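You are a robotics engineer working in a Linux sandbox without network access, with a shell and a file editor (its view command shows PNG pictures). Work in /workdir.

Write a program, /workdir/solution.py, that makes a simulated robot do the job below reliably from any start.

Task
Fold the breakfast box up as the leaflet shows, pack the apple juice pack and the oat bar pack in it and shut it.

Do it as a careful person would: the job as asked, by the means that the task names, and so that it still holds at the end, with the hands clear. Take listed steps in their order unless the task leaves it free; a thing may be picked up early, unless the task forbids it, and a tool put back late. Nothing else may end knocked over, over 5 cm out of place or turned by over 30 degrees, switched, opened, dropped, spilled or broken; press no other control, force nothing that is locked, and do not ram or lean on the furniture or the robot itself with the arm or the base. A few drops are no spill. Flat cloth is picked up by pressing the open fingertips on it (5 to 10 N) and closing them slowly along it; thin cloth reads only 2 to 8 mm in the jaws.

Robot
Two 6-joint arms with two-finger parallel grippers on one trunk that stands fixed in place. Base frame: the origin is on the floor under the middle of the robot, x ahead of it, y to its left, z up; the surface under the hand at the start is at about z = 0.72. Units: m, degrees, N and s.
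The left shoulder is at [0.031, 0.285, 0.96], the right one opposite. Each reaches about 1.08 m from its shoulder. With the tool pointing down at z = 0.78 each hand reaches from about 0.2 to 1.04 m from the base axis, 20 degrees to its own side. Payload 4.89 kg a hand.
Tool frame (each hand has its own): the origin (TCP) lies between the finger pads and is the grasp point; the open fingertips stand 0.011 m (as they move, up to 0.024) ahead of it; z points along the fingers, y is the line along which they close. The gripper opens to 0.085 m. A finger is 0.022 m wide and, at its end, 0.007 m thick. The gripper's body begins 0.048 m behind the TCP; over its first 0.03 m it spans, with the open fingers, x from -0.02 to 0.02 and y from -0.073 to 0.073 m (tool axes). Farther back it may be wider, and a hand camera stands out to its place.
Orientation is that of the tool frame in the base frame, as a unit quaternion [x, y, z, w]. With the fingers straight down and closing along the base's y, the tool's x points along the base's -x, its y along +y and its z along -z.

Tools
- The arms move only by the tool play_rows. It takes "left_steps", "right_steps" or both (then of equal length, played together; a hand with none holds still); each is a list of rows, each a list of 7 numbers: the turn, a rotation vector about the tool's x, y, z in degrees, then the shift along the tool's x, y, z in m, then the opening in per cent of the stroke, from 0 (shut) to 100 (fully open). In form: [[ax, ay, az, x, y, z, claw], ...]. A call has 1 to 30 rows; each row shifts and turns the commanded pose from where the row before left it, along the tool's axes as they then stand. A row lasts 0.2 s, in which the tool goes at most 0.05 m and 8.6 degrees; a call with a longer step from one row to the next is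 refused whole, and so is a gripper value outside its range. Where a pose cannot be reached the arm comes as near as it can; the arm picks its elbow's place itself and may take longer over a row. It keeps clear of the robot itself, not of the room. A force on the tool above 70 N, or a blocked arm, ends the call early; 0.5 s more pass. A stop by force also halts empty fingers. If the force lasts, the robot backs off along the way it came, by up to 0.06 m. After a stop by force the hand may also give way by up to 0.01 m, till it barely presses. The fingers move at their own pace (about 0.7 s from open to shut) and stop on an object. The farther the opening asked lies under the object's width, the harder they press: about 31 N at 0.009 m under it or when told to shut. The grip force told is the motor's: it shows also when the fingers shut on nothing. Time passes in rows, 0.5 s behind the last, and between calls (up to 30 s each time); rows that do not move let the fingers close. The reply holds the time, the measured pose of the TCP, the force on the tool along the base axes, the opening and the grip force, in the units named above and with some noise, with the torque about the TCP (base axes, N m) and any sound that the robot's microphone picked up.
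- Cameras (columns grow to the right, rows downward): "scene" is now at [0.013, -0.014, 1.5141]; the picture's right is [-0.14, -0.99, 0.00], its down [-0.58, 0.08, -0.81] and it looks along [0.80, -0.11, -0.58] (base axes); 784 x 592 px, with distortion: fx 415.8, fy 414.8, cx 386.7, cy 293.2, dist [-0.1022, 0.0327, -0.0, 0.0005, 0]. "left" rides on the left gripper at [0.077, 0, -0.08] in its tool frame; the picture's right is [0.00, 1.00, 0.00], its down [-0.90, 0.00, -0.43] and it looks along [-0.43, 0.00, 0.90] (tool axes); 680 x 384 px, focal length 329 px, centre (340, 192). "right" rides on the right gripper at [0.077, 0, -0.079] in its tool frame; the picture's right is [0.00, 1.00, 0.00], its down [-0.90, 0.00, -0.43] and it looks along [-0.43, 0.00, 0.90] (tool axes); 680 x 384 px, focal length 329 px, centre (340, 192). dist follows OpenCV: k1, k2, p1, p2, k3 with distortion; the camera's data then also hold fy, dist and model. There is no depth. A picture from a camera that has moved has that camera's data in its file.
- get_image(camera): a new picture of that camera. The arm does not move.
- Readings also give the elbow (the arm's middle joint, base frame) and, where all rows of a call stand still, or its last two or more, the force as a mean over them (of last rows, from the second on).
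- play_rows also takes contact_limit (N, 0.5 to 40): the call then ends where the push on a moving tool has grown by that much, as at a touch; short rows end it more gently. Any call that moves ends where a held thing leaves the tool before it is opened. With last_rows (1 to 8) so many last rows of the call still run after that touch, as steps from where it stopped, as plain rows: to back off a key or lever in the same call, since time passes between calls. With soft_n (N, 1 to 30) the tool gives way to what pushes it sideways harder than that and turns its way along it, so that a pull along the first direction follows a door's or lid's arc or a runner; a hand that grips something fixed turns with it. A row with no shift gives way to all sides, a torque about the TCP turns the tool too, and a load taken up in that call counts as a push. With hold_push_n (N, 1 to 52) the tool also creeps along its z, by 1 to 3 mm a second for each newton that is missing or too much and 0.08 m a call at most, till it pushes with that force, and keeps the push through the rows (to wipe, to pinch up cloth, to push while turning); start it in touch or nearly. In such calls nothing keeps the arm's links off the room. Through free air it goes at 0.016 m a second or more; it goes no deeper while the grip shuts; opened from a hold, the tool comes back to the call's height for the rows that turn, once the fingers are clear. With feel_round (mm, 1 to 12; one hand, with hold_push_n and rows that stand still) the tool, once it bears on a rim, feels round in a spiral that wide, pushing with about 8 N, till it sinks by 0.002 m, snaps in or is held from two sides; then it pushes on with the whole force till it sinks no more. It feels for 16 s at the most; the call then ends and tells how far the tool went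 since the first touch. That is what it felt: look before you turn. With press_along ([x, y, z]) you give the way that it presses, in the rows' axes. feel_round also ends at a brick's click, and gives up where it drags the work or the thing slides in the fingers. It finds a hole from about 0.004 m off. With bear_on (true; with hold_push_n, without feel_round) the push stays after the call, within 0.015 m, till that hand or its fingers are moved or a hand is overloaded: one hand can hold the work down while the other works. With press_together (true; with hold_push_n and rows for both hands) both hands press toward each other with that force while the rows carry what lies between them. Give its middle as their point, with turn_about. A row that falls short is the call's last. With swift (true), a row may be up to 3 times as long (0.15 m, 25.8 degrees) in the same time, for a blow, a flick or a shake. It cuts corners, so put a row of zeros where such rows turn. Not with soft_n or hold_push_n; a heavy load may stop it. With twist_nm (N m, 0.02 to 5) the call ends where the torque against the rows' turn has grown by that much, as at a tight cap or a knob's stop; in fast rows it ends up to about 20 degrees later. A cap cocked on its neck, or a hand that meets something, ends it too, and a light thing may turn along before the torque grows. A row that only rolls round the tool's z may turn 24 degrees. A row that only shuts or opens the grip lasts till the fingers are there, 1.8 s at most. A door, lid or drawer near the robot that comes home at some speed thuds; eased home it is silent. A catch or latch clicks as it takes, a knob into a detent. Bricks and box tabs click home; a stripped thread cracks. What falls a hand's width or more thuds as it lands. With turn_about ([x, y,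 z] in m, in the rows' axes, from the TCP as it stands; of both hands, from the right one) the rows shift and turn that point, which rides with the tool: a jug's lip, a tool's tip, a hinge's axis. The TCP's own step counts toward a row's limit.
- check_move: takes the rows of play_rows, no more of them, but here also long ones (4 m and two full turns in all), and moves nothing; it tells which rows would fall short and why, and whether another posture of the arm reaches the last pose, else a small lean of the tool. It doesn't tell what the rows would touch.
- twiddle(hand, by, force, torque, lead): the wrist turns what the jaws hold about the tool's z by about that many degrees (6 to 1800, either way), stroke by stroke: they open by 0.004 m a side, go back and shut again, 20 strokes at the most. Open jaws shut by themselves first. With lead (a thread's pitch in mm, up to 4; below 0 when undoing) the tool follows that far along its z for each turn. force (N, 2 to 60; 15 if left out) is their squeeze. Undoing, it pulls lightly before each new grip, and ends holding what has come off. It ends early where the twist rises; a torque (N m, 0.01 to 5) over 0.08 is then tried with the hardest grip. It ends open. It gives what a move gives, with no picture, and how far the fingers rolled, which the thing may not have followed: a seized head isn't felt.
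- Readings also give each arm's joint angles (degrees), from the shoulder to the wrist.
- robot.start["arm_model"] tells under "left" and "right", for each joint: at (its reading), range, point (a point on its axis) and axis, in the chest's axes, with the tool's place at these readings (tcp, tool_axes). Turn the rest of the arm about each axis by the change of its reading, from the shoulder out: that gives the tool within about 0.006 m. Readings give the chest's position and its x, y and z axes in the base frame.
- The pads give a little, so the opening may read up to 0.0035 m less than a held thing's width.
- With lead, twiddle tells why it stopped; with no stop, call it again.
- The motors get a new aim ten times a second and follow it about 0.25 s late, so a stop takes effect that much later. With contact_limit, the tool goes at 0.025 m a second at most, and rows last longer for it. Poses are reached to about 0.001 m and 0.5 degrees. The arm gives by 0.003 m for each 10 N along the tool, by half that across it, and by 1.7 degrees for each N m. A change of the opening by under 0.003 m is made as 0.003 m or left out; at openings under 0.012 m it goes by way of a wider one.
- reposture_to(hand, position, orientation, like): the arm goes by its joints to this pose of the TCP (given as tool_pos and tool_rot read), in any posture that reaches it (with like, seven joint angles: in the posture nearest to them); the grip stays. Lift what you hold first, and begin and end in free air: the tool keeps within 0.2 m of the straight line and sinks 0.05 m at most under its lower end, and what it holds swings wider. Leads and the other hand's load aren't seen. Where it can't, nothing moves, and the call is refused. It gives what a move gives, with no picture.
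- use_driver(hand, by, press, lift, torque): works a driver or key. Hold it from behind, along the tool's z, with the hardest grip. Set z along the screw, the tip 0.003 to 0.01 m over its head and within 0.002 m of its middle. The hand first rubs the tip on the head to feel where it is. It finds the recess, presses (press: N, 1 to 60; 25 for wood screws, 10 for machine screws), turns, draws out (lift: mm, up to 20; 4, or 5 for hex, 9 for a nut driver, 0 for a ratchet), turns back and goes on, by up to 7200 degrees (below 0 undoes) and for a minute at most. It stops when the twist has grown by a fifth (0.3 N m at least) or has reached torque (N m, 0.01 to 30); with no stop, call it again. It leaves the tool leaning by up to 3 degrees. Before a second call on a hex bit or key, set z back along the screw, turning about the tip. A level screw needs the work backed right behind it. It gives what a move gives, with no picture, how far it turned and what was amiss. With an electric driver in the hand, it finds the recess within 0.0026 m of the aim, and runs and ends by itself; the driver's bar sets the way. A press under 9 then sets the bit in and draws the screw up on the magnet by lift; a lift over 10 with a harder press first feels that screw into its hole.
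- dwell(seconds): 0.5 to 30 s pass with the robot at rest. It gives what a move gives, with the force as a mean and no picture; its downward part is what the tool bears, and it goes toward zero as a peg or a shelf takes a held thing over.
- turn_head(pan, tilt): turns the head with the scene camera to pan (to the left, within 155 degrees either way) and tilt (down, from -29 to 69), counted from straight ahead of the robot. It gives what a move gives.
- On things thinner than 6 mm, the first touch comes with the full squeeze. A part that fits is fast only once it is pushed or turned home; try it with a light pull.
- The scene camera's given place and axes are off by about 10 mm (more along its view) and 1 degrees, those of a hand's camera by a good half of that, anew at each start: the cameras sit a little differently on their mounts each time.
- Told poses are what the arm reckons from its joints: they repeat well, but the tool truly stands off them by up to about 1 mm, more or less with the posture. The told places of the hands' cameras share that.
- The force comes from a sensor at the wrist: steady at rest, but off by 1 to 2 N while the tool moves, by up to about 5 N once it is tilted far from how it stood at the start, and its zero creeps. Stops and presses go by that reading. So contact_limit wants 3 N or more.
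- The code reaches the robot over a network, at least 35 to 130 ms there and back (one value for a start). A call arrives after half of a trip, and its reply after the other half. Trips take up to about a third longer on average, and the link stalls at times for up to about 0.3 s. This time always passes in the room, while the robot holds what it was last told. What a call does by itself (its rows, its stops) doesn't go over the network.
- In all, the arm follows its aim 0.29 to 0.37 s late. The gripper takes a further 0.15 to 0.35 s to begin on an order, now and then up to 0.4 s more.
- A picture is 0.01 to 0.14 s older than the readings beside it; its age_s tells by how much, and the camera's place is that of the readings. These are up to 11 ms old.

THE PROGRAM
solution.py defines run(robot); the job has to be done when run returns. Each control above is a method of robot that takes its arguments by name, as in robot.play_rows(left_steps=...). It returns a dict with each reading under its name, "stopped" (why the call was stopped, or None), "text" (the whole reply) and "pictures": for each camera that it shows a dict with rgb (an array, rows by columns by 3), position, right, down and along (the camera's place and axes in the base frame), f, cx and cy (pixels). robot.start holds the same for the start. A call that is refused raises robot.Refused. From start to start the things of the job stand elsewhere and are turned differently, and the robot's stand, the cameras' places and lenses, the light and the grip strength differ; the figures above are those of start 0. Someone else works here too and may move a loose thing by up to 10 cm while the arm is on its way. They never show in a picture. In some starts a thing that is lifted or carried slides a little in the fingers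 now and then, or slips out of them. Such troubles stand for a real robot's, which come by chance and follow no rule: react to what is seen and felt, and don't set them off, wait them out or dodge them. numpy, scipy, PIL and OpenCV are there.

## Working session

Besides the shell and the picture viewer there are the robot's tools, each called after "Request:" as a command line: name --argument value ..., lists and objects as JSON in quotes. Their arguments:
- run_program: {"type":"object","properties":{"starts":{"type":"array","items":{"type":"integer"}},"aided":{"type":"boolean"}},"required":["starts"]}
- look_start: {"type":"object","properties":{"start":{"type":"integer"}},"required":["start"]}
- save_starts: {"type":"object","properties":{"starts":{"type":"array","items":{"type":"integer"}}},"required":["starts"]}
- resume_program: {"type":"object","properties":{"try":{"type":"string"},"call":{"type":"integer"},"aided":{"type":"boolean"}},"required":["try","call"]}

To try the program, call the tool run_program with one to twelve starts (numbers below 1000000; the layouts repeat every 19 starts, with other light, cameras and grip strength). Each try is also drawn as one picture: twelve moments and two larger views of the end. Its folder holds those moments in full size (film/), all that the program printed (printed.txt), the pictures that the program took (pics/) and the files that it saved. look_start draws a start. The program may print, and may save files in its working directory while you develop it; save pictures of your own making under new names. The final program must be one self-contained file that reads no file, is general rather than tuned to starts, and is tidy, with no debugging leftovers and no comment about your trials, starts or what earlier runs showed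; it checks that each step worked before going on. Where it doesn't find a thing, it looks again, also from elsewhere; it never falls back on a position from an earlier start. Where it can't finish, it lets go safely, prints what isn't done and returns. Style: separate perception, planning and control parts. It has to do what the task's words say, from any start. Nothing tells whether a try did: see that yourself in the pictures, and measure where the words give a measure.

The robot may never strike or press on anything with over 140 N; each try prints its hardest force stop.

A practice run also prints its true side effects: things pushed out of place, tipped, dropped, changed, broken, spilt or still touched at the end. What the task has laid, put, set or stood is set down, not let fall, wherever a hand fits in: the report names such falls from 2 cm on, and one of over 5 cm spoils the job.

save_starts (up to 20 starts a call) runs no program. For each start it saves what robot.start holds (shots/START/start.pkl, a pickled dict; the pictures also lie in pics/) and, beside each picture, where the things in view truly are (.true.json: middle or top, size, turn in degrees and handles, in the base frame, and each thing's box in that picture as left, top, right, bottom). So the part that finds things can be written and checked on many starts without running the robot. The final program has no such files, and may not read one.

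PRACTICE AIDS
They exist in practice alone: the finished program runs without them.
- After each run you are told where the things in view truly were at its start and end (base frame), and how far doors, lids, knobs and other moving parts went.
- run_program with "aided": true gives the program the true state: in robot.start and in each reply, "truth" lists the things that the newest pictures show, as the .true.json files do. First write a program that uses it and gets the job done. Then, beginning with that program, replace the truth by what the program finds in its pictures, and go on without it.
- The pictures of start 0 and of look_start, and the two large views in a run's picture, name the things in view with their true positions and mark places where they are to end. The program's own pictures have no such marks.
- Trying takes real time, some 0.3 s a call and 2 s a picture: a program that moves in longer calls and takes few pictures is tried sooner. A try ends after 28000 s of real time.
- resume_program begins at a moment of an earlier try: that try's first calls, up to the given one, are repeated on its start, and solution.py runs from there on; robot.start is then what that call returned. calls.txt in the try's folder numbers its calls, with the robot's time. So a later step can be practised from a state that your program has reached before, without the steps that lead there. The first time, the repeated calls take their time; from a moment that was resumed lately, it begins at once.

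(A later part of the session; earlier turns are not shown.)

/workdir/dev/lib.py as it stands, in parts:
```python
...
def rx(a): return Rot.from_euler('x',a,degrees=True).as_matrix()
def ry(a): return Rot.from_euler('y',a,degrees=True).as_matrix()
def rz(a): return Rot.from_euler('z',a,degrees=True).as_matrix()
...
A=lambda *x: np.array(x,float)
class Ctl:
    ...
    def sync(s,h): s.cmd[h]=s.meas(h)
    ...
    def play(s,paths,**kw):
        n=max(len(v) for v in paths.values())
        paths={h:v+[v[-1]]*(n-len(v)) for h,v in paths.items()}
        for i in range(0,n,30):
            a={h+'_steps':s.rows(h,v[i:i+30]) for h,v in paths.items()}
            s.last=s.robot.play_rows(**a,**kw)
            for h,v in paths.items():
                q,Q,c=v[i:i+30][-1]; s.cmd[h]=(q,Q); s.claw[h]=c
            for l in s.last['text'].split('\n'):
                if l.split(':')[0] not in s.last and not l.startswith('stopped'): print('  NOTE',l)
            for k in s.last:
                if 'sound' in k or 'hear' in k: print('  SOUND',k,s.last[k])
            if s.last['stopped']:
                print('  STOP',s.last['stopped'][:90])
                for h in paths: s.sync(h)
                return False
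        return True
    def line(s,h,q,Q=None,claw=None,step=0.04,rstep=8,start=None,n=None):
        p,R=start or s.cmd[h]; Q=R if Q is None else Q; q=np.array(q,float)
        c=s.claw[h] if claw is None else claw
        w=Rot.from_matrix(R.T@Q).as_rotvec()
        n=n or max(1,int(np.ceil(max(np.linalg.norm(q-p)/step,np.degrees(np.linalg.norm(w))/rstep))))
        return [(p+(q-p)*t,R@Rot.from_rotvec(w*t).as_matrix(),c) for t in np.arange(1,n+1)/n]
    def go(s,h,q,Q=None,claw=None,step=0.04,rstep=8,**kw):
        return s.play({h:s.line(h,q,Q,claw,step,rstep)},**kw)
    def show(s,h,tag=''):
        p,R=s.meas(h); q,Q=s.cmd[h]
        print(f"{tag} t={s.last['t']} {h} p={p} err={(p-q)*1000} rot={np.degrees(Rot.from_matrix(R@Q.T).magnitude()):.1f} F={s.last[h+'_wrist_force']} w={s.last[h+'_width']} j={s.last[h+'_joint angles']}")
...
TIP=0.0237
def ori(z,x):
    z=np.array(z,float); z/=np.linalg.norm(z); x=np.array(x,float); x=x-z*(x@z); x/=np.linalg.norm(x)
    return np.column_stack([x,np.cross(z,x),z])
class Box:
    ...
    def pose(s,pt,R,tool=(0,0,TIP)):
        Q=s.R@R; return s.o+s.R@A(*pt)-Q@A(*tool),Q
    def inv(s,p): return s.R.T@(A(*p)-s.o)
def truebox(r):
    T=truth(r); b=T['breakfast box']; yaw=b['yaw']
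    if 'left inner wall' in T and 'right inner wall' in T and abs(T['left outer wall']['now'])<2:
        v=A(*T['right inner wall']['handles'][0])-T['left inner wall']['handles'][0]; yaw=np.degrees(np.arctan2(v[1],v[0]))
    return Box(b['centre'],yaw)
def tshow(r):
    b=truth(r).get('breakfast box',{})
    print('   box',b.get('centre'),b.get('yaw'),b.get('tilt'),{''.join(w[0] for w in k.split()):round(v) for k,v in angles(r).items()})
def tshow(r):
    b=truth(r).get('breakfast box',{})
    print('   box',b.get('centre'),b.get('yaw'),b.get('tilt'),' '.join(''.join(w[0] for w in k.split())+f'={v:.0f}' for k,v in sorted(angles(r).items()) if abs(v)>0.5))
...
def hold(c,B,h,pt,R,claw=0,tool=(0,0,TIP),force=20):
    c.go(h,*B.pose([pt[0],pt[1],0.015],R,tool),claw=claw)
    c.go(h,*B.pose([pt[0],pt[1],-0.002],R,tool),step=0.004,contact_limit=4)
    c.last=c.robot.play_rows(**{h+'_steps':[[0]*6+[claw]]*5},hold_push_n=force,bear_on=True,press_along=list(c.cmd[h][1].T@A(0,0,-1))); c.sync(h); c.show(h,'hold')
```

View /workdir/tmp/leaf.png

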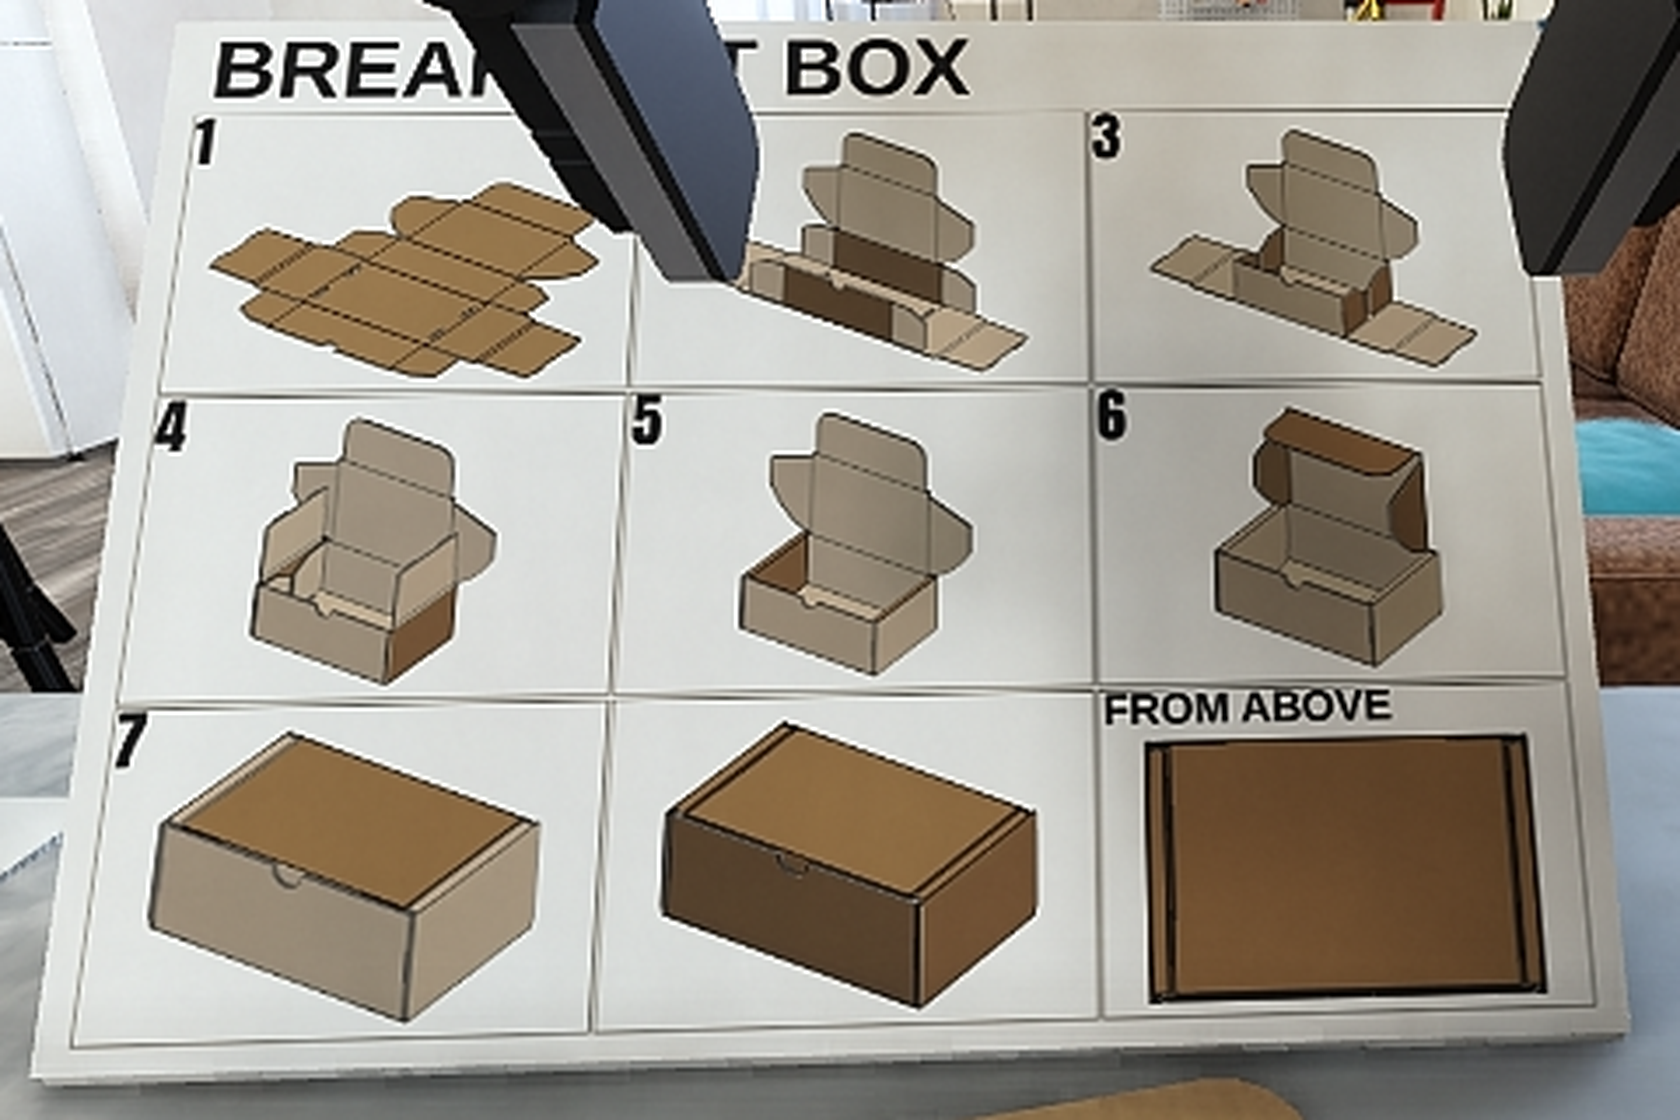

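View /workdir/tmp/tops.png

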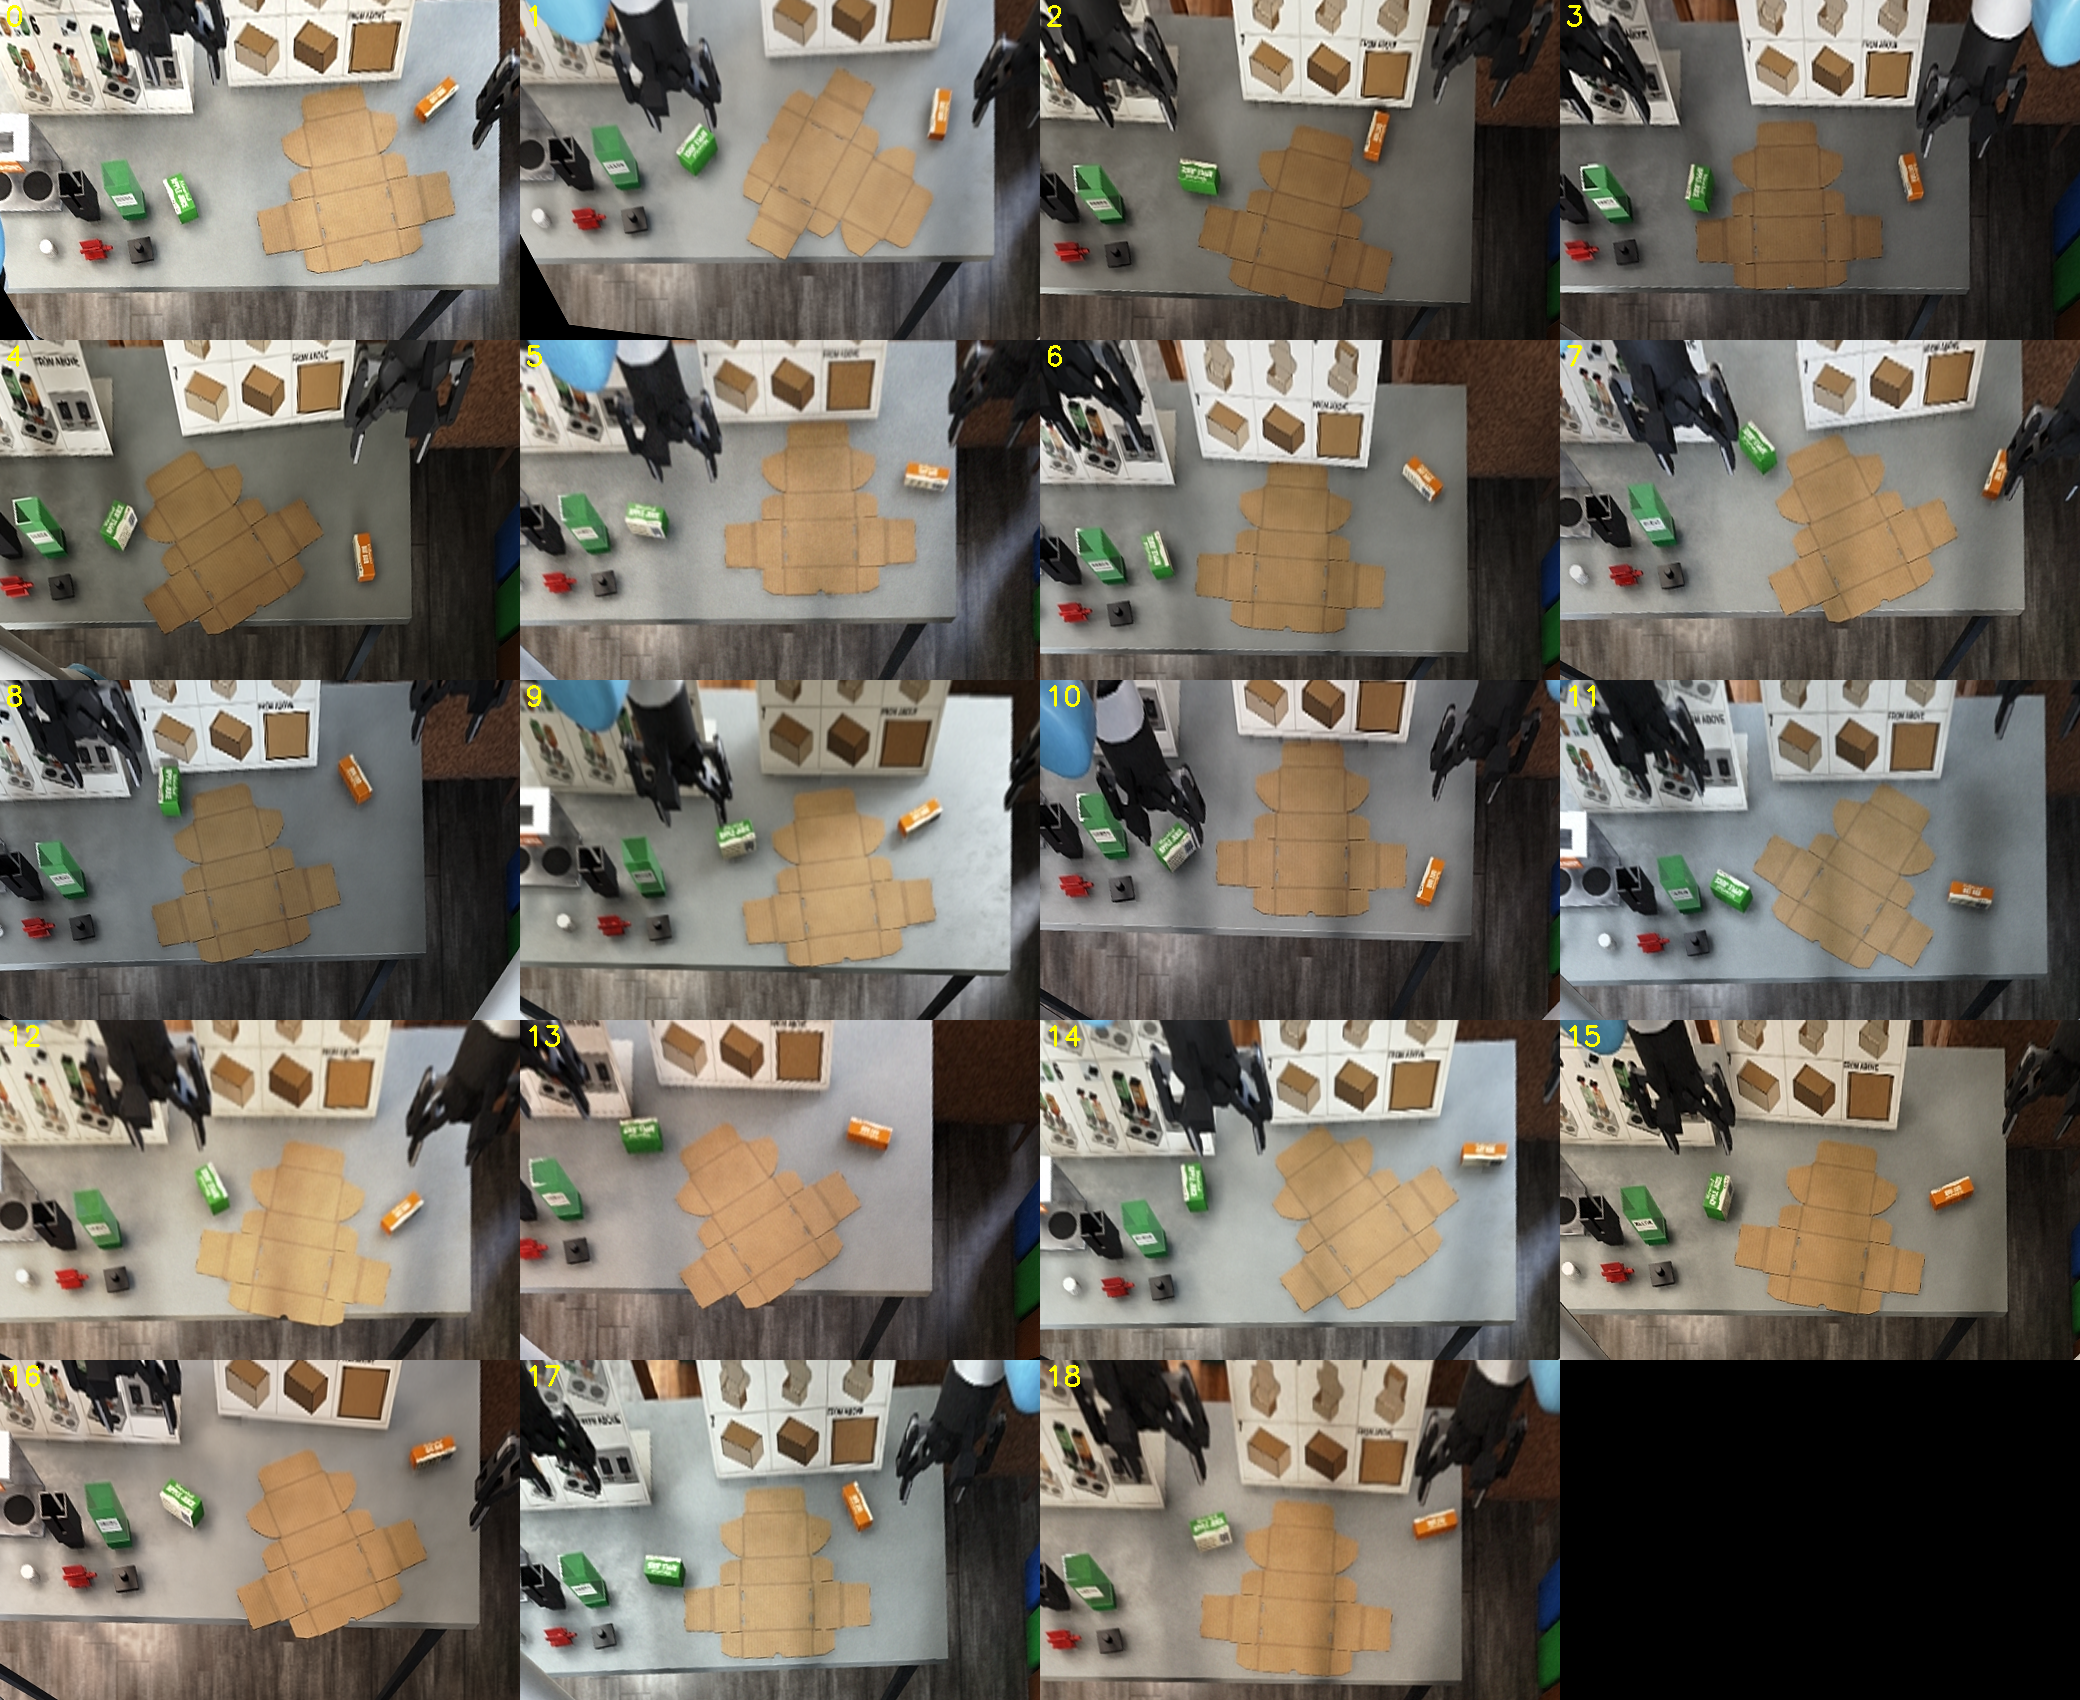

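```bash
cd /workdir; python3 - <<'E'
import re
s=open('dev/lib.py').read()
s=s.replace("""                for h in paths: s.sync(h)
                return False
        return True""","""                for h in paths: s.sync(h)
                return False
            if 'short' in s.last['text']:
                print('  SHORT',[l[:200] for l in s.last['text'].split('\\n') if 'short' in l])
                for h in paths: s.sync(h)
                return False
        return True""")
open('dev/lib.py','w').write(s)
E
grep -n -i "NOTE\|short" runs/014_start17/printed.txt | cut -c1-400 | head
cat > solution.py <<'E'
import sys,os,time,pickle
sys.path.insert(0,'/workdir/dev')
from lib import *
def run(robot):
    c=Ctl(robot)
    B=truebox(robot.start)
    D=ori([0,0,-1],[0,-1,0])     # closing along box X
    F=(0,np.sign(-D[0,1])*0.0065,TIP)
    RL=ry(-20)@ori([0,0,-1],[-1,0,0])
    c.play({'left':c.line('left',*B.pose([-0.04,0.0,0.04],RL),claw=0),'right':c.line('right',*B.pose([0.245,0,0.03],D,F),claw=0)})
    hold(c,B,'left',[-0.04,0],RL)
    def lift(D,F,hinge,out,L,ths,ov=0.003):
        hinge=A(*hinge); out=A(*out)
        def P(th,r,z0=0,D=D,F=F):
            t=np.radians(th); return (*B.pose(hinge+out*r*np.cos(t)+A(0,0,z0+r*np.sin(t)),D,F),0)
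        c.go('right',*P(0,L+0.008,0.006)[:2])
        c.go('right',*P(0,L+0.008,-0.003)[:2],step=0.002,contact_limit=3)
        z0=B.inv(c.cmd['right'][0]+c.cmd['right'][1]@A(*F))[2]; print('z0',z0)
        c.go('right',*P(0,L-ov,z0)[:2],step=0.004); c.show('right')
        c.play({'right':[P(t,L-ov-0.0001*t,z0) for t in ths]}); c.show('right'); tshow(c.last)
        robot.get_image(camera='right')
        c.play({'right':[P(ths[-1],L+0.012,z0)]}); c.show('right'); tshow(c.last)
        return P
    P=lift(D,F,[0.0932,0,0],[1,0,0],0.141,(5,12,20))
    c.go('right',*B.pose([0.25,0,0.1],D,F))
    D2=ori([0,0,-1],[0,-1,0]); F2=(np.sign(-D2[1,0])*0.011,0,TIP)
    c.go('right',*B.pose([0.03,0.32,0.1],D2,F2))
    P=lift(D2,F2,[0.03,0.059,0],[0,1,0],0.245,(3,8,14))
    tshow(robot.get_image(camera='scene'))
E
```

```text
(no output)
```

Request:
run_program --starts '[17]' --aided true

```text
start 17: the program crashed; ended at 23 s after 18 calls; force stops 0; side effects: togo is still touched; picture: runs/015_start17/film.png
truly, at the start (base frame, m): breakfast box middle [0.597, 0.054, 0.721], turned -90.0 degrees; apple juice pack middle [0.688, 0.334, 0.736], turned 81.0 degrees; breakfast box inside top [0.601, 0.054, 0.723], turned -90.0 degrees; oat bar pack middle [0.837, -0.156, 0.729], turned 22.0 degrees; green hopper middle [0.64, 0.515, 0.767], turned -83.0 degrees; breakfast box right inner wall middle [0.596, -0.149, 0.721], turned to 0.0 degrees (shut 90.0, open 0.0); breakfast box right wall top middle [0.596, -0.112, 0.721], turned to 0.0 degrees (shut 90.0, open 0.0); hopper lid middle [0.535, 0.5, 0.733], turned -80.0 degrees; breakfast box left inner wall middle [0.598, 0.257, 0.721], turned to 0.0 degrees (shut 90.0, open 0.0); breakfast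 box right outer wall middle [0.596, -0.074, 0.721], turned to -0.0 degrees (shut 90.0, open 0.0); chute middle [0.63, 0.62, 0.762], turned -85.0 degrees; breakfast box left wall top middle [0.598, 0.22, 0.721], turned to 0.0 degrees (shut 90.0, open 0.0); breakfast box right back ear middle [0.688, -0.063, 0.721], turned to 0.0 degrees (shut 90.0, open 0.0); breakfast box right front ear middle [0.504, -0.062, 0.721], turned to -0.0 degrees (shut 90.0, open 0.0); paddle wheel middle [0.531, 0.603, 0.738], turned 8.0 degrees; breakfast box left outer wall middle [0.598, 0.182, 0.721], turned to -0.0 degrees (shut 90.0, open 0.0)
truly, at the end (base frame, m): breakfast box middle [0.597, 0.054, 0.721], turned -90.0 degrees; apple juice pack middle [0.688, 0.334, 0.736], turned 81.0 degrees; breakfast box inside top [0.601, 0.054, 0.723], turned -90.0 degrees; oat bar pack middle [0.837, -0.156, 0.729], turned 22.0 degrees; breakfast box left outer wall middle [0.598, 0.182, 0.721], turned to 0.0 degrees (shut 90.0, open 0.0); breakfast box front wall middle [0.504, 0.055, 0.721], turned to 0.0 degrees (shut 90.0, open 0.0); breakfast box back wall middle [0.691, 0.053, 0.721], turned to 0.0 degrees (shut 90.0, open 0.0); breakfast box tuck flap middle [0.871, 0.052, 0.721], turned to -0.0 degrees (shut 90.0, open 0.0); breakfast box left back ear middle [0.69, 0.17, 0.722], turned to 0.0 degrees (shut 90.0, open 0.0); breakfast box left front ear middle [0.506, 0.171, 0.721], turned to 0.0 degrees (shut 90.0, open 0.0); breakfast box left wall top middle [0.598, 0.22, 0.721], turned to -0.0 degrees (shut 90.0, open 0.0); leaflet middle [1.03, -0.009, 0.853], turned -90.0 degrees; breakfast box right lid wing middle [0.782, -0.055, 0.722], turned to 0.0 degrees (shut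 90.0, open 0.0); breakfast box lid middle [0.783, 0.053, 0.721], turned to -0.0 degrees (shut 90.0, open 0.0); breakfast box left inner wall middle [0.598, 0.257, 0.721], turned to -0.0 degrees (shut 90.0, open 0.0); breakfast box right outer wall middle [0.596, -0.074, 0.722], turned to 0.0 degrees (shut 90.0, open 0.0)
truly, parts that move: breakfast box right inner wall turns from 90 (shut) to 0 (open) degrees: 0 at the start, 0 to 0 on the way, 0 at the end; breakfast box right wall top turns from 90 (shut) to 0 (open) degrees: 0 at the start, 0 to 0 on the way, -0 at the end; breakfast box left inner wall turns from 90 (shut) to 0 (open) degrees: 0 at the start, 0 to 0 on the way, -0 at the end; breakfast box right outer wall turns from 90 (shut) to 0 (open) degrees: -0 at the start, -0 to -0 on the way, 0 at the end; breakfast box left wall top turns from 90 (shut) to 0 (open) degrees: 0 at the start, 0 to 0 on the way, -0 at the end; breakfast box right back ear turns from 90 (shut) to 0 (open) degrees: 0 at the start, 0 to 0 on the way, 0 at the end; breakfast box right front ear turns from 90 (shut) to 0 (open) degrees: -0 at the start, -0 to -0 on the way, 0 at the end; breakfast box left outer wall turns from 90 (shut) to 0 (open) degrees: -0 at the start, -0 to -0 on the way, 0 at the end
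 as much as was asked; the c
hold t=7.3 l p=[0.5976 0.1022 0.7484] e=[0. 0. 0.] r=0.0 F=[-5.6, 0.0, 19.8] w=0.0
  STOP stopped in row 5 (right hand): the force on the tool changed by as much as was asked; the 
z0 -1.2762936185239937e-05
 t=11.2 r p=[ 0.5969 -0.1844  0.7461] e=[ 0.9 -0.7  2.4] r=0.5 F=[-0.4, -4.3, 6.0] w=0.0
 t=12.6 r p=[ 0.5964 -0.1734  0.7904] e=[0.4 0.1 0.2] r=0.4 F=[-0.3, -0.1, -0.7] w=0.0
   box [0.597, 0.054, 0.721] -90.0 0 
 t=13.6 r p=[ 0.596  -0.1899  0.7964] e=[ 0.1 -0.4  0.4] r=0.3 F=[0.0, 0.4, -0.2] w=0.0
   box [0.597, 0.054, 0.721] -90.0 0 
  SHORT ['right hand out of reach, approached as far as the arm can: row 10 (row 10: joint 3 at its end (1 is at the shoulder); short by 0.021 m and 0.0 degrees)']
  SHORT ['right hand out of reach, approached as far as the arm can: row 1 (row 1: joint 3 at its end (1 is at the shoulder); short by 0.025 m and 0.0 degrees)']
  SHORT ['right hand out of reach, approached as far as the arm can: row 6 (row 6: joint 3 at its end (1 is at the shoulder); short by 0.003 m and 0.0 degrees)']
z0 0.07996998972045233
  SHORT ['right hand out of reach, approached as far as the arm can: row 2 (row 2: joint 3 at its end (1 is at the shoulder); short by 0.006 m and 0.0 degrees)']
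 t=21.6 r p=[ 0.885  -0.0036  0.8236] e=[0. 0. 0.] r=0.0 F=[0.9, 0.3, -0.4] w=0.0
  SHORT ['right hand out of reach, approached as far as the arm can: row 1 (row 1: joint 3 at its end (1 is at the shoulder); short by 0.037 m and 1.0 degrees)']
 t=22.5 r p=[ 0.8857 -0.003   0.8236] e=[0. 0. 0.] r=0.0 F=[0.8, 0.5, -0.5] w=0.0
   box [0.597, 0.054, 0.721] -90.0 0 
Traceback (most recent call last):
  File "solution.py", line 28, in run
    P=lift(D2,F2,[0.03,0.059,0],[0,1,0],0.245,(3,8,14))
  File "solution.py", line 22, in lift
    c.play({'right':[P(ths[-1],L+0.012,z0)]}); c.show('right'); tshow(c.last)
    ~~~~~~^^^^^^^^^^^^^^^^^^^^^^^^^^^^^^^^^^^
  File "/workdir/dev/lib.py", line 29, in play
    s.last=s.robot.play_rows(**a,**kw)
           ~~~~~~~~~~~~~~~~~^^^^^^^^^^
Refused: row 1 steps farther than a row can; nothing moved
```

```bash
cd /workdir; python3 - <<'E'
import pickle,json
s=pickle.load(open('shots/17/start.pkl','rb'))
print([k for k in s])
print(json.dumps(s['arm_model']['right']))
print(s['right_joint angles'], s['right_tool_pos'], s['chest position'])
for i in range(19):
    s=pickle.load(open(f'shots/{i}/start.pkl','rb'))
    print(i,s['left_joint angles'],s['right_joint angles'],s['left_tool_pos'],s['right_tool_pos'],s['head pan, tilt'])
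E
cat runs/013_start17/solution.py; cat tmp/top.py
```

```text
['stopped', 'text', 't', 'left_tool_pos', 'left_tool_rot', 'left_wrist_force', 'left_moment', 'left_width', 'left_gripper_force', 'left_joint angles', 'left_elbow', 'right_tool_pos', 'right_tool_rot', 'right_wrist_force', 'right_moment', 'right_width', 'right_gripper_force', 'right_joint angles', 'right_elbow', 'chest position', 'chest axes', 'head pan, tilt', 'pictures', 'arm_model']
{"at": [5.22, 13.21, 0.0, 101.21, 114.43, 90.01, 5.25], "range": [[-170.0, 170.0], [-95.0, 112.0], [0.0, 0.0], [2.0, 164.0], [-66.0, 273.0], [-170.0, 170.0], [-175.0, 175.0]], "point": [[0.06, -0.42, 0.0], [0.0475, -0.2826, 0.0], [0.0475, -0.2826, 0.0], [0.1561, -0.4042, 0.4137], [0.5115, -0.3717, 0.2516], [0.5, -0.2453, 0.2516], [0.5996, -0.2362, 0.1516]], "axis": [[0.0, 0.0, 1.0], [-0.091, 0.9959, 0.0], [0.0, 0.0, 0.0], [-0.091, 0.9959, 0.0], [0.091, -0.9959, 0.0], [-0.9959, -0.091, 0.0], [0.0001, -0.0002, -1.0]], "slides": [false, false, false, false, false, false, false], "tcp": [0.5996, -0.2362, 0.0096], "tool_axes": [[-1.0, 0.0006, -0.0001], [0.0006, 1.0, -0.0002], [0.0001, -0.0002, -1.0]]}
[5.2, 13.2, 0.0, 101.2, 114.4, 90.0, 5.3] [0.5995, -0.2363, 0.9696] [-0.0002, -0.0001, 0.9602]
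0 [12.2, 23.9, 0.0, 81.1, 105.0, 90.0, 12.2] [-7.5, 1.7, 0.0, 108.0, 109.7, 90.0, -7.6] [0.6679, 0.1515, 1.0054] [0.5552, -0.3505, 1.0106] [-8.0, 35.6]
1 [9.6, 17.6, 0.0, 96.6, 114.2, 90.0, 9.6] [-7.3, 14.0, 0.0, 102.3, 116.3, 90.0, -7.3] [0.6155, 0.1901, 0.9621] [0.627, -0.3574, 0.9563] [-8.7, 34.3]
2 [0.9, -1.3, 0.0, 106.5, 105.3, 89.9, 0.9] [6.1, 14.8, 0.0, 93.3, 108.1, 90.0, 6.1] [0.527, 0.2782, 1.0397] [0.6233, -0.225, 1.007] [3.9, 39.6]
3 [-9.1, 5.4, 0.0, 102.1, 107.5, 90.0, -9.1] [11.1, 11.1, 0.0, 100.4, 111.4, 90.0, 11.1] [0.5883, 0.3685, 1.0235] [0.5702, -0.1837, 0.9917] [5.7, 48.7]
4 [-58.2, -9.6, 0.0, 127.7, 118.1, 90.0, -58.2] [15.2, 7.2, 0.0, 96.8, 104.0, 90.0, 15.2] [0.3711, 0.6681, 0.9524] [0.5397, -0.1511, 1.0446] [9.3, 47.1]
5 [8.1, 14.4, 0.0, 100.6, 115.0, 90.0, 8.1] [-0.1, 13.0, 0.0, 98.1, 111.1, 90.0, -0.1] [0.5965, 0.2088, 0.9641] [0.6217, -0.2875, 0.9909] [1.7, 45.7]
6 [-3.6, 2.4, 0.0, 100.4, 102.8, 89.9, -3.6] [-45.3, -14.0, 0.0, 127.5, 113.4, 90.0, -45.3] [0.5677, 0.317, 1.0565] [0.4055, -0.5796, 0.974] [5.8, 47.4]
7 [10.6, 3.3, 0.0, 104.4, 107.7, 90.0, 10.6] [-5.9, -6.5, 0.0, 115.7, 109.1, 90.0, -5.8] [0.5245, 0.1966, 1.0229] [0.4934, -0.3299, 1.012] [-5.7, 47.0]
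8 [2.7, 8.1, 0.0, 96.5, 104.7, 90.0, 2.7] [-0.7, 24.5, 0.0, 83.0, 107.5, 90.0, -0.8] [0.5929, 0.2601, 1.0399] [0.7118, -0.2945, 0.9874] [-4.8, 37.3]
9 [10.2, 15.3, 0.0, 98.9, 114.2, 90.0, 10.3] [-11.0, 12.4, 0.0, 101.0, 113.3, 90.0, -11.0] [0.5969, 0.1868, 0.9669] [0.6262, -0.3935, 0.9772] [-0.3, 47.0]
10 [1.9, 5.7, 0.0, 113.1, 118.7, 90.0, 1.9] [4.4, 16.5, 0.0, 98.1, 114.5, 90.0, 4.4] [0.5406, 0.2698, 0.9517] [0.6246, -0.2424, 0.9616] [1.2, 47.5]
11 [0.9, 17.0, 0.0, 97.0, 114.0, 90.0, 0.9] [-0.6, 8.3, 0.0, 94.1, 102.4, 90.0, -0.6] [0.6402, 0.2764, 0.9651] [0.6056, -0.2922, 1.0541] [-3.4, 51.1]
12 [14.4, 7.2, 0.0, 100.3, 107.6, 90.0, 14.4] [1.9, 3.4, 0.0, 109.4, 112.8, 89.9, 1.9] [0.5377, 0.1589, 1.0215] [0.5421, -0.2696, 0.9901] [-8.1, 51.0]
13 [-11.2, 12.2, 0.0, 95.7, 107.9, 90.0, -11.3] [-42.9, -16.7, 0.0, 111.5, 94.9, 90.1, -42.9] [0.6383, 0.3981, 1.0129] [0.4211, -0.5729, 1.0924] [13.8, 36.4]
14 [16.6, 9.2, 0.0, 97.0, 106.2, 90.0, 16.6] [-11.5, 11.7, 0.0, 96.1, 107.9, 90.0, -11.4] [0.5437, 0.136, 1.0285] [0.635, -0.4001, 1.0138] [-3.1, 47.0]
15 [3.3, 18.5, 0.0, 95.6, 114.1, 90.0, 3.3] [-4.8, 19.1, 0.0, 93.4, 112.6, 90.1, -4.9] [0.6438, 0.2523, 0.961] [0.6706, -0.3375, 0.9693] [1.8, 48.3]
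16 [9.3, 16.7, 0.0, 88.4, 105.1, 90.0, 9.4] [-10.6, -7.9, 0.0, 114.5, 106.7, 90.0, -10.5] [0.631, 0.1905, 1.0235] [0.4952, -0.3653, 1.0267] [-4.5, 45.3]
17 [-11.7, 15.2, 0.0, 99.1, 114.2, 90.0, -11.7] [5.2, 13.2, 0.0, 101.2, 114.4, 90.0, 5.3] [0.6441, 0.4038, 0.9674] [0.5995, -0.2363, 0.9696] [5.9, 47.9]
18 [9.4, 1.2, 0.0, 102.3, 103.5, 90.0, 9.5] [5.5, 10.3, 0.0, 103.6, 113.9, 90.0, 5.5] [0.5217, 0.2073, 1.0516] [0.579, -0.2354, 0.9774] [0.2, 49.7]
import sys,os,time,pickle
sys.path.insert(0,'/workdir/dev')
from lib import *
def run(robot):
    c=Ctl(robot)
    B=truebox(robot.start)
    out=[]
    c.go('left',[0.55,0.45,1.0],DOWN)
    D=rx(-25.5)@ori([0,0,-1],[0,-1,0])
    for (x,y,z) in ((0,-0.03,0.33),(0,0.16,0.30),(0.14,0.0,0.2),(0.06,0.2,0.2),(0.06,-0.07,0.2),(0.06,0.07,0.2)):
        c.go('right',*B.pose([x,y,z],D,(0.077,0,-0.079)),claw=100); c.show('right')
        out.append(robot.get_image(camera='right')['pictures']['right'])
    pickle.dump((B.o,B.R,out),open('views.pkl','wb'))
import pickle, numpy as np, cv2
def proj(p, P):
    d=P-p['position']
    x=d@p['right']; y=d@p['down']; z=d@p['along']
    x=x/z;y=y/z
    if 'dist' in p and p['dist'] is not None:
        k1,k2,p1,p2,k3=p['dist']; r2=x*x+y*y
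        s=1+k1*r2+k2*r2*r2+k3*r2**3
        x,y=x*s+2*p1*x*y+p2*(r2+2*x*x), y*s+p1*(r2+2*y*y)+2*p2*x*y
    return p['cx']+p['f']*x, p['cy']+p.get('fy',p['f'])*y
def top(p,x0=0.35,x1=1.2,y0=-0.6,y1=0.7,res=0.0025,z=0.723):
    xs=np.arange(x1,x0,-res); ys=np.arange(y1,y0,-res)
    X,Y=np.meshgrid(xs,ys,indexing='ij')
    u,v=proj(p,np.stack([X,Y,np.full_like(X,z)],-1))
    return cv2.remap(p['rgb'],u.astype('f4'),v.astype('f4'),cv2.INTER_CUBIC)
if __name__=='__main__':
    ims=[]
    for s in range(19):
        d=pickle.load(open(f'shots/{s}/start.pkl','rb'))
        t=top(d['pictures']['scene']).copy()
        cv2.putText(t,str(s),(5,25),0,0.9,(255,255,0),2)
        ims.append(t)
    ims.append(np.zeros_like(ims[0]))
    W=np.vstack([np.hstack(ims[i*4:i*4+4]) for i in range(5)])
    cv2.imwrite('tmp/tops.png',W[...,::-1])
```

```bash
cd /workdir; ls dev runs | tail -22; cat > dev/model.py <<'E'
import numpy as np, pickle, cv2
from scipy.spatial.transform import Rotation as Rot
from lib import *
S17=pickle.load(open('/workdir/shots/17/start.pkl','rb'))
AM=S17['arm_model']; CH=A(0,0,0.96)
def fk(h,q):
    m=AM[h]; R=np.eye(3); t=np.zeros(3); pts=[]; axs=[]
    for i in range(7):
        p=A(*m['point'][i]); a=A(*m['axis'][i])
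        pts.append(R@p+t+CH); axs.append(R@a)
        if i==2: continue
        Q=Rot.from_rotvec(a/np.linalg.norm(a)*np.radians(q[i]-m['at'][i])).as_matrix()
        t=t+R@(p-Q@p); R=R@Q
    return R@A(*m['tcp'])+t+CH, R@np.array(m['tool_axes']).T, np.array(pts), np.array(axs)
def ik(h,p,R,q):
    q=np.array(q,float); rng=np.array(AM[h]['range'])
    for it in range(60):
        P,Q,pts,axs=fk(h,q)
        e=np.r_[p-P,0.3*Rot.from_matrix(R@Q.T).as_rotvec()]
        if np.linalg.norm(e)<1e-4: break
        J=np.vstack([np.cross(axs,P-pts).T,0.3*axs.T])
        d=J.T@np.linalg.solve(J@J.T+1e-4*np.eye(6),e)
        d*=min(1,0.2/np.abs(d).max())
        q=np.clip(q+np.degrees(d),rng[:,0],rng[:,1])
    return q,np.linalg.norm(e)
def mir(P): return [(-x,y) for x,y in P][::-1]
EAR=[(90,62),(140,62),(144,65.5),(144,109.5),(119,123.3),(90,125.3)]
WING=[(82,130),(92,131.5),(102,135),(112,142),(122,152),(133,167),(142.5,181),(142.5,214),(82,235)]
rect=lambda a,b,c,d:[(a,c),(b,c),(b,d),(a,d)]
PAN={'floor':(None,None,None,rect(-93.2,93.2,-59,59)),
 'fw':('floor',(0,-59),(-1,0),rect(-90,90,-127.3,-59)),
 'bw':('floor',(0,59),(1,0),rect(-90,90,59,128)),
 'l':('bw',(0,128),(1,0),rect(-82,82,128,242.5)),
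 'tf':('l',(0,242.5),(1,0),[(-78,242.5),(78,242.5),(78,290),(66,304),(-66,304),(-78,290)])}
for s,n in ((1,'r'),(-1,'l')):
    m=(lambda P:P) if s>0 else mir
    PAN[n+'fe']=('fw',(89.9*s,0),(0,-s),m([(x,-y) for x,y in EAR]))
    PAN[n+'be']=('bw',(89.9*s,0),(0,-s),m(EAR))
    PAN[n+'ow']=('floor',(93.2*s,0),(0,-s),m(rect(93.2,162.3,-60.2,60.2)))
    PAN[n+'wt']=(n+'ow',(162.3*s,0),(0,-s),m(rect(162.3,169.1,-57,57)))
    PAN[n+'iw']=(n+'wt',(169.1*s,0),(0,-s),m([(169.1,-56.5),(234,-53),(234,53),(169.1,56.5)]))
    PAN[n+'lw']=('l',(82*s,0),(0,-s),m(WING))
def frames(ang):
    F={}
    for k,(par,piv,ax,_) in PAN.items():
        if par is None: F[k]=(np.eye(3),A(0,0,0.0015)); continue
        R,t=F[par]; Q=Rot.from_rotvec(A(*ax,0)*np.radians(ang.get(k,0))).as_matrix(); p=A(*piv,0)/1000
        F[k]=(R@Q,t+R@(p-Q@p))
    return F
def cbox(x,y,z,d=3):
    g=[np.linspace(a,b,max(2,int(abs(b-a)/d)+1)) for a,b in (x,y,z)]
    P=np.stack(np.meshgrid(*g,indexing='ij'),-1); m=np.ones(P.shape[:3],bool); m[1:-1,1:-1,1:-1]=False
    return P[m]
def tip(claw): w=claw/100; return 0.0237-0.013*w**2.5
def cyl(c,a,r,l0,l1,d=10):
    a=A(*a); u=np.cross(a,[0.3,0.5,0.8]); u/=np.linalg.norm(u); v=np.cross(a,u)
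    th=np.linspace(0,2*np.pi,int(6.3*r/d)); L=np.linspace(l0,l1,int(abs(l1-l0)/d)+2)
    return (A(*c)+L[:,None,None]*a+r*(np.cos(th)[:,None]*u+np.sin(th)[:,None]*v)).reshape(-1,3)
def gripper(claw):
    w=85*claw/100/2; T=tip(claw)*1000; out=62+11*claw/100; P={}
    for s,n in ((1,'+'),(-1,'-')):
        P['pad'+n]=cbox((-11,11),(s*w,s*(w+6.5)),(T-37.5,T),2)
        P['fing'+n]=cbox((-9,9),(s*(w+6.5),s*(w+13)),(T-45,T-6.5))
        L=[]
        for t in np.linspace(0,1,12):
            z=(T-43)*(1-t)-65*t; y=(w+15)*(1-t)+out*t; yi=(w+1)*(1-t)+10*t
            xx=13.5 if z>-35 else 17.5 if z>-60 else 20
            L.append(cbox((-xx,xx),(s*yi,s*y),(z,z-0.1),5))
        P['link'+n]=np.vstack(L)
    P['palm']=np.vstack([cbox((-20,20),(-out,out),(-85,-65),6),cbox((-20,20),(-35,35),(-103,-50),6),cyl((0,0,0),(0,0,1),37.5,-200,-103)])
    P['cam']=np.vstack([cbox((65,98),(-16,16),(-117,-85),6),cbox((37,65),(-12,12),(-125,-110),6),cbox((-55,-35),(-18,18),(-122,-85),6)])
    P['wrist']=cyl((0,0,0),(0,0,1),42,-300,-200)
    return {k:v/1000 for k,v in P.items()}
def pdist(P,poly):
    a=np.array(poly,float)/1000; b=np.roll(a,-1,0); d=b-a; q=P[:,None,:2]-a
    t=np.clip((q*d).sum(-1)/(d*d).sum(-1),0,1); D=np.linalg.norm(q-t[...,None]*d,axis=-1).min(1)
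    cr=d[:,0]*q[...,1]-d[:,1]*q[...,0]; ins=(cr>=0).all(1)|(cr<=0).all(1)
    return np.hypot(np.where(ins,0,D),np.maximum(abs(P[:,2])-0.0015,0))
def clear(ang,p,R,claw,lim=8,edge=-0.038):
    F=frames(ang); out=[]
    for g,P in gripper(claw).items():
        W=P@R.T+p
        for k,(Q,t) in F.items():
            d=pdist((W-t)@Q,PAN[k][3]).min()*1000
            if d<lim: out.append((round(d),g,k))
        d=np.hypot(np.maximum(W[:,2],0),np.maximum(edge-W[:,1],0)).min()*1000
        if d<lim: out.append((round(d),g,'table'))
    return ' '.join(f'{g}/{k}:{d}' for d,g,k in sorted(out))
def draw(ang,hands,views=((0,0),(90,0),(0,90),(35,30)),sc=900,size=400,c=(0.03,0.04,0.09)):
    F=frames(ang); ims=[]
    for az,el in views:
        V=rx(el)@rz(-az); im=np.full((size,size,3),255,np.uint8); items=[]
        pr=lambda P:((np.atleast_2d(P)-c)@V.T)
        px=lambda P:np.c_[size/2+P[:,0]*sc,size/2-P[:,2]*sc].astype(np.int32)
        cv2.polylines(im,[px(pr(np.array([(-.3,-.038,0),(.3,-.038,0),(.3,.35,0),(-.3,.35,0)])))],True,(150,150,150))
        for k,(Q,t) in F.items():
            P=pr(np.c_[np.array(PAN[k][3])/1000,np.zeros(len(PAN[k][3]))]@Q.T+t); o=im.copy()
            cv2.fillPoly(o,[px(P)],(120,180,220)); im=cv2.addWeighted(im,.7,o,.3,0); cv2.polylines(im,[px(P)],True,(0,60,120))
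        for (p,R,claw),col in zip(hands,((200,0,0),(0,0,200))):
            for u,v in px(pr(np.vstack(list(gripper(claw).values()))@R.T+p)):
                if 0<=u<size and 0<=v<size: im[v,u]=col
        ims.append(im)
    return np.hstack(ims)
def at(pt,R,claw=0,tool=None):
    return A(*pt)-R@A(*(tool if tool is not None else (0,0,tip(claw)))),R,claw
def reach(h,poses,B,q=None):
    q=AM[h]['at'] if q is None else q; p0,R0,_,_=fk(h,q); res=[]
    for p,R,_ in poses:
        p=B.o+B.R@p; R=B.R@R; w=Rot.from_matrix(R0.T@R).as_rotvec(); n=int(np.linalg.norm(w)/0.2+np.linalg.norm(p-p0)/0.08)+1; worst=0
        for t in np.arange(1,n+1)/n:
            q,e=ik(h,p0+(p-p0)*t,R0@Rot.from_rotvec(w*t).as_matrix(),q); worst=max(worst,e)
        p0,R0=p,R; res.append((q.copy(),worst))
    return res
if __name__=='__main__':
    print(AM['left']['point'],AM['left']['range'])
    s=pickle.load(open('/workdir/shots/13/start.pkl','rb'))
    for h in ('left','right'):
        p,R,pts,ax=fk(h,s[h+'_joint angles']); print(p,s[h+'_tool_pos'],R.round(2).tolist(),pts[3],s[h+'_elbow'])
    q,e=ik('right',A(0.885,-0.0036,0.8236),rz(-90)@ori([0,0,-1],[0,-1,0]),AM['right']['at']); print(q,e)
E
cd dev && python3 model.py
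```

```text
dev:
__pycache__
lib.py
mont.py

runs:
002_start0
003_start17
004_start17
005_start17
006_start17
007_start17
008_start17
009_start17
010_start17
011_start17
012_start17
013_start17
014_start17
015_start17
[[0.06, 0.42, 0.0], [0.0879, 0.2849, 0.0], [0.0879, 0.2849, 0.0], [0.1704, 0.4356, 0.4102], [0.5204, 0.5079, 0.2492], [0.5461, 0.3836, 0.2492], [0.644, 0.4039, 0.1493]] [[-170.0, 170.0], [-95.0, 112.0], [0.0, 0.0], [2.0, 164.0], [-66.0, 273.0], [-170.0, 170.0], [-175.0, 175.0]]
[0.6381 0.3978 1.0128] [0.6383, 0.3981, 1.0129] [[-1.0, 0.0, -0.0], [0.0, 1.0, -0.0], [0.0, -0.0, -1.0]] [0.1495 0.4305 1.3754] [0.1499, 0.4311, 1.375]
[ 0.4212 -0.5733  1.0923] [0.4211, -0.5729, 1.0924] [[-1.0, 0.0, -0.0], [0.0, 1.0, -0.0], [0.0, -0.0, -1.0]] [-0.0247 -0.3318  1.367 ] [-0.025, -0.332, 1.3671]
[18.423  84.284   0.      2.     80.8583 89.967  18.4202] 0.05923134179944126
```

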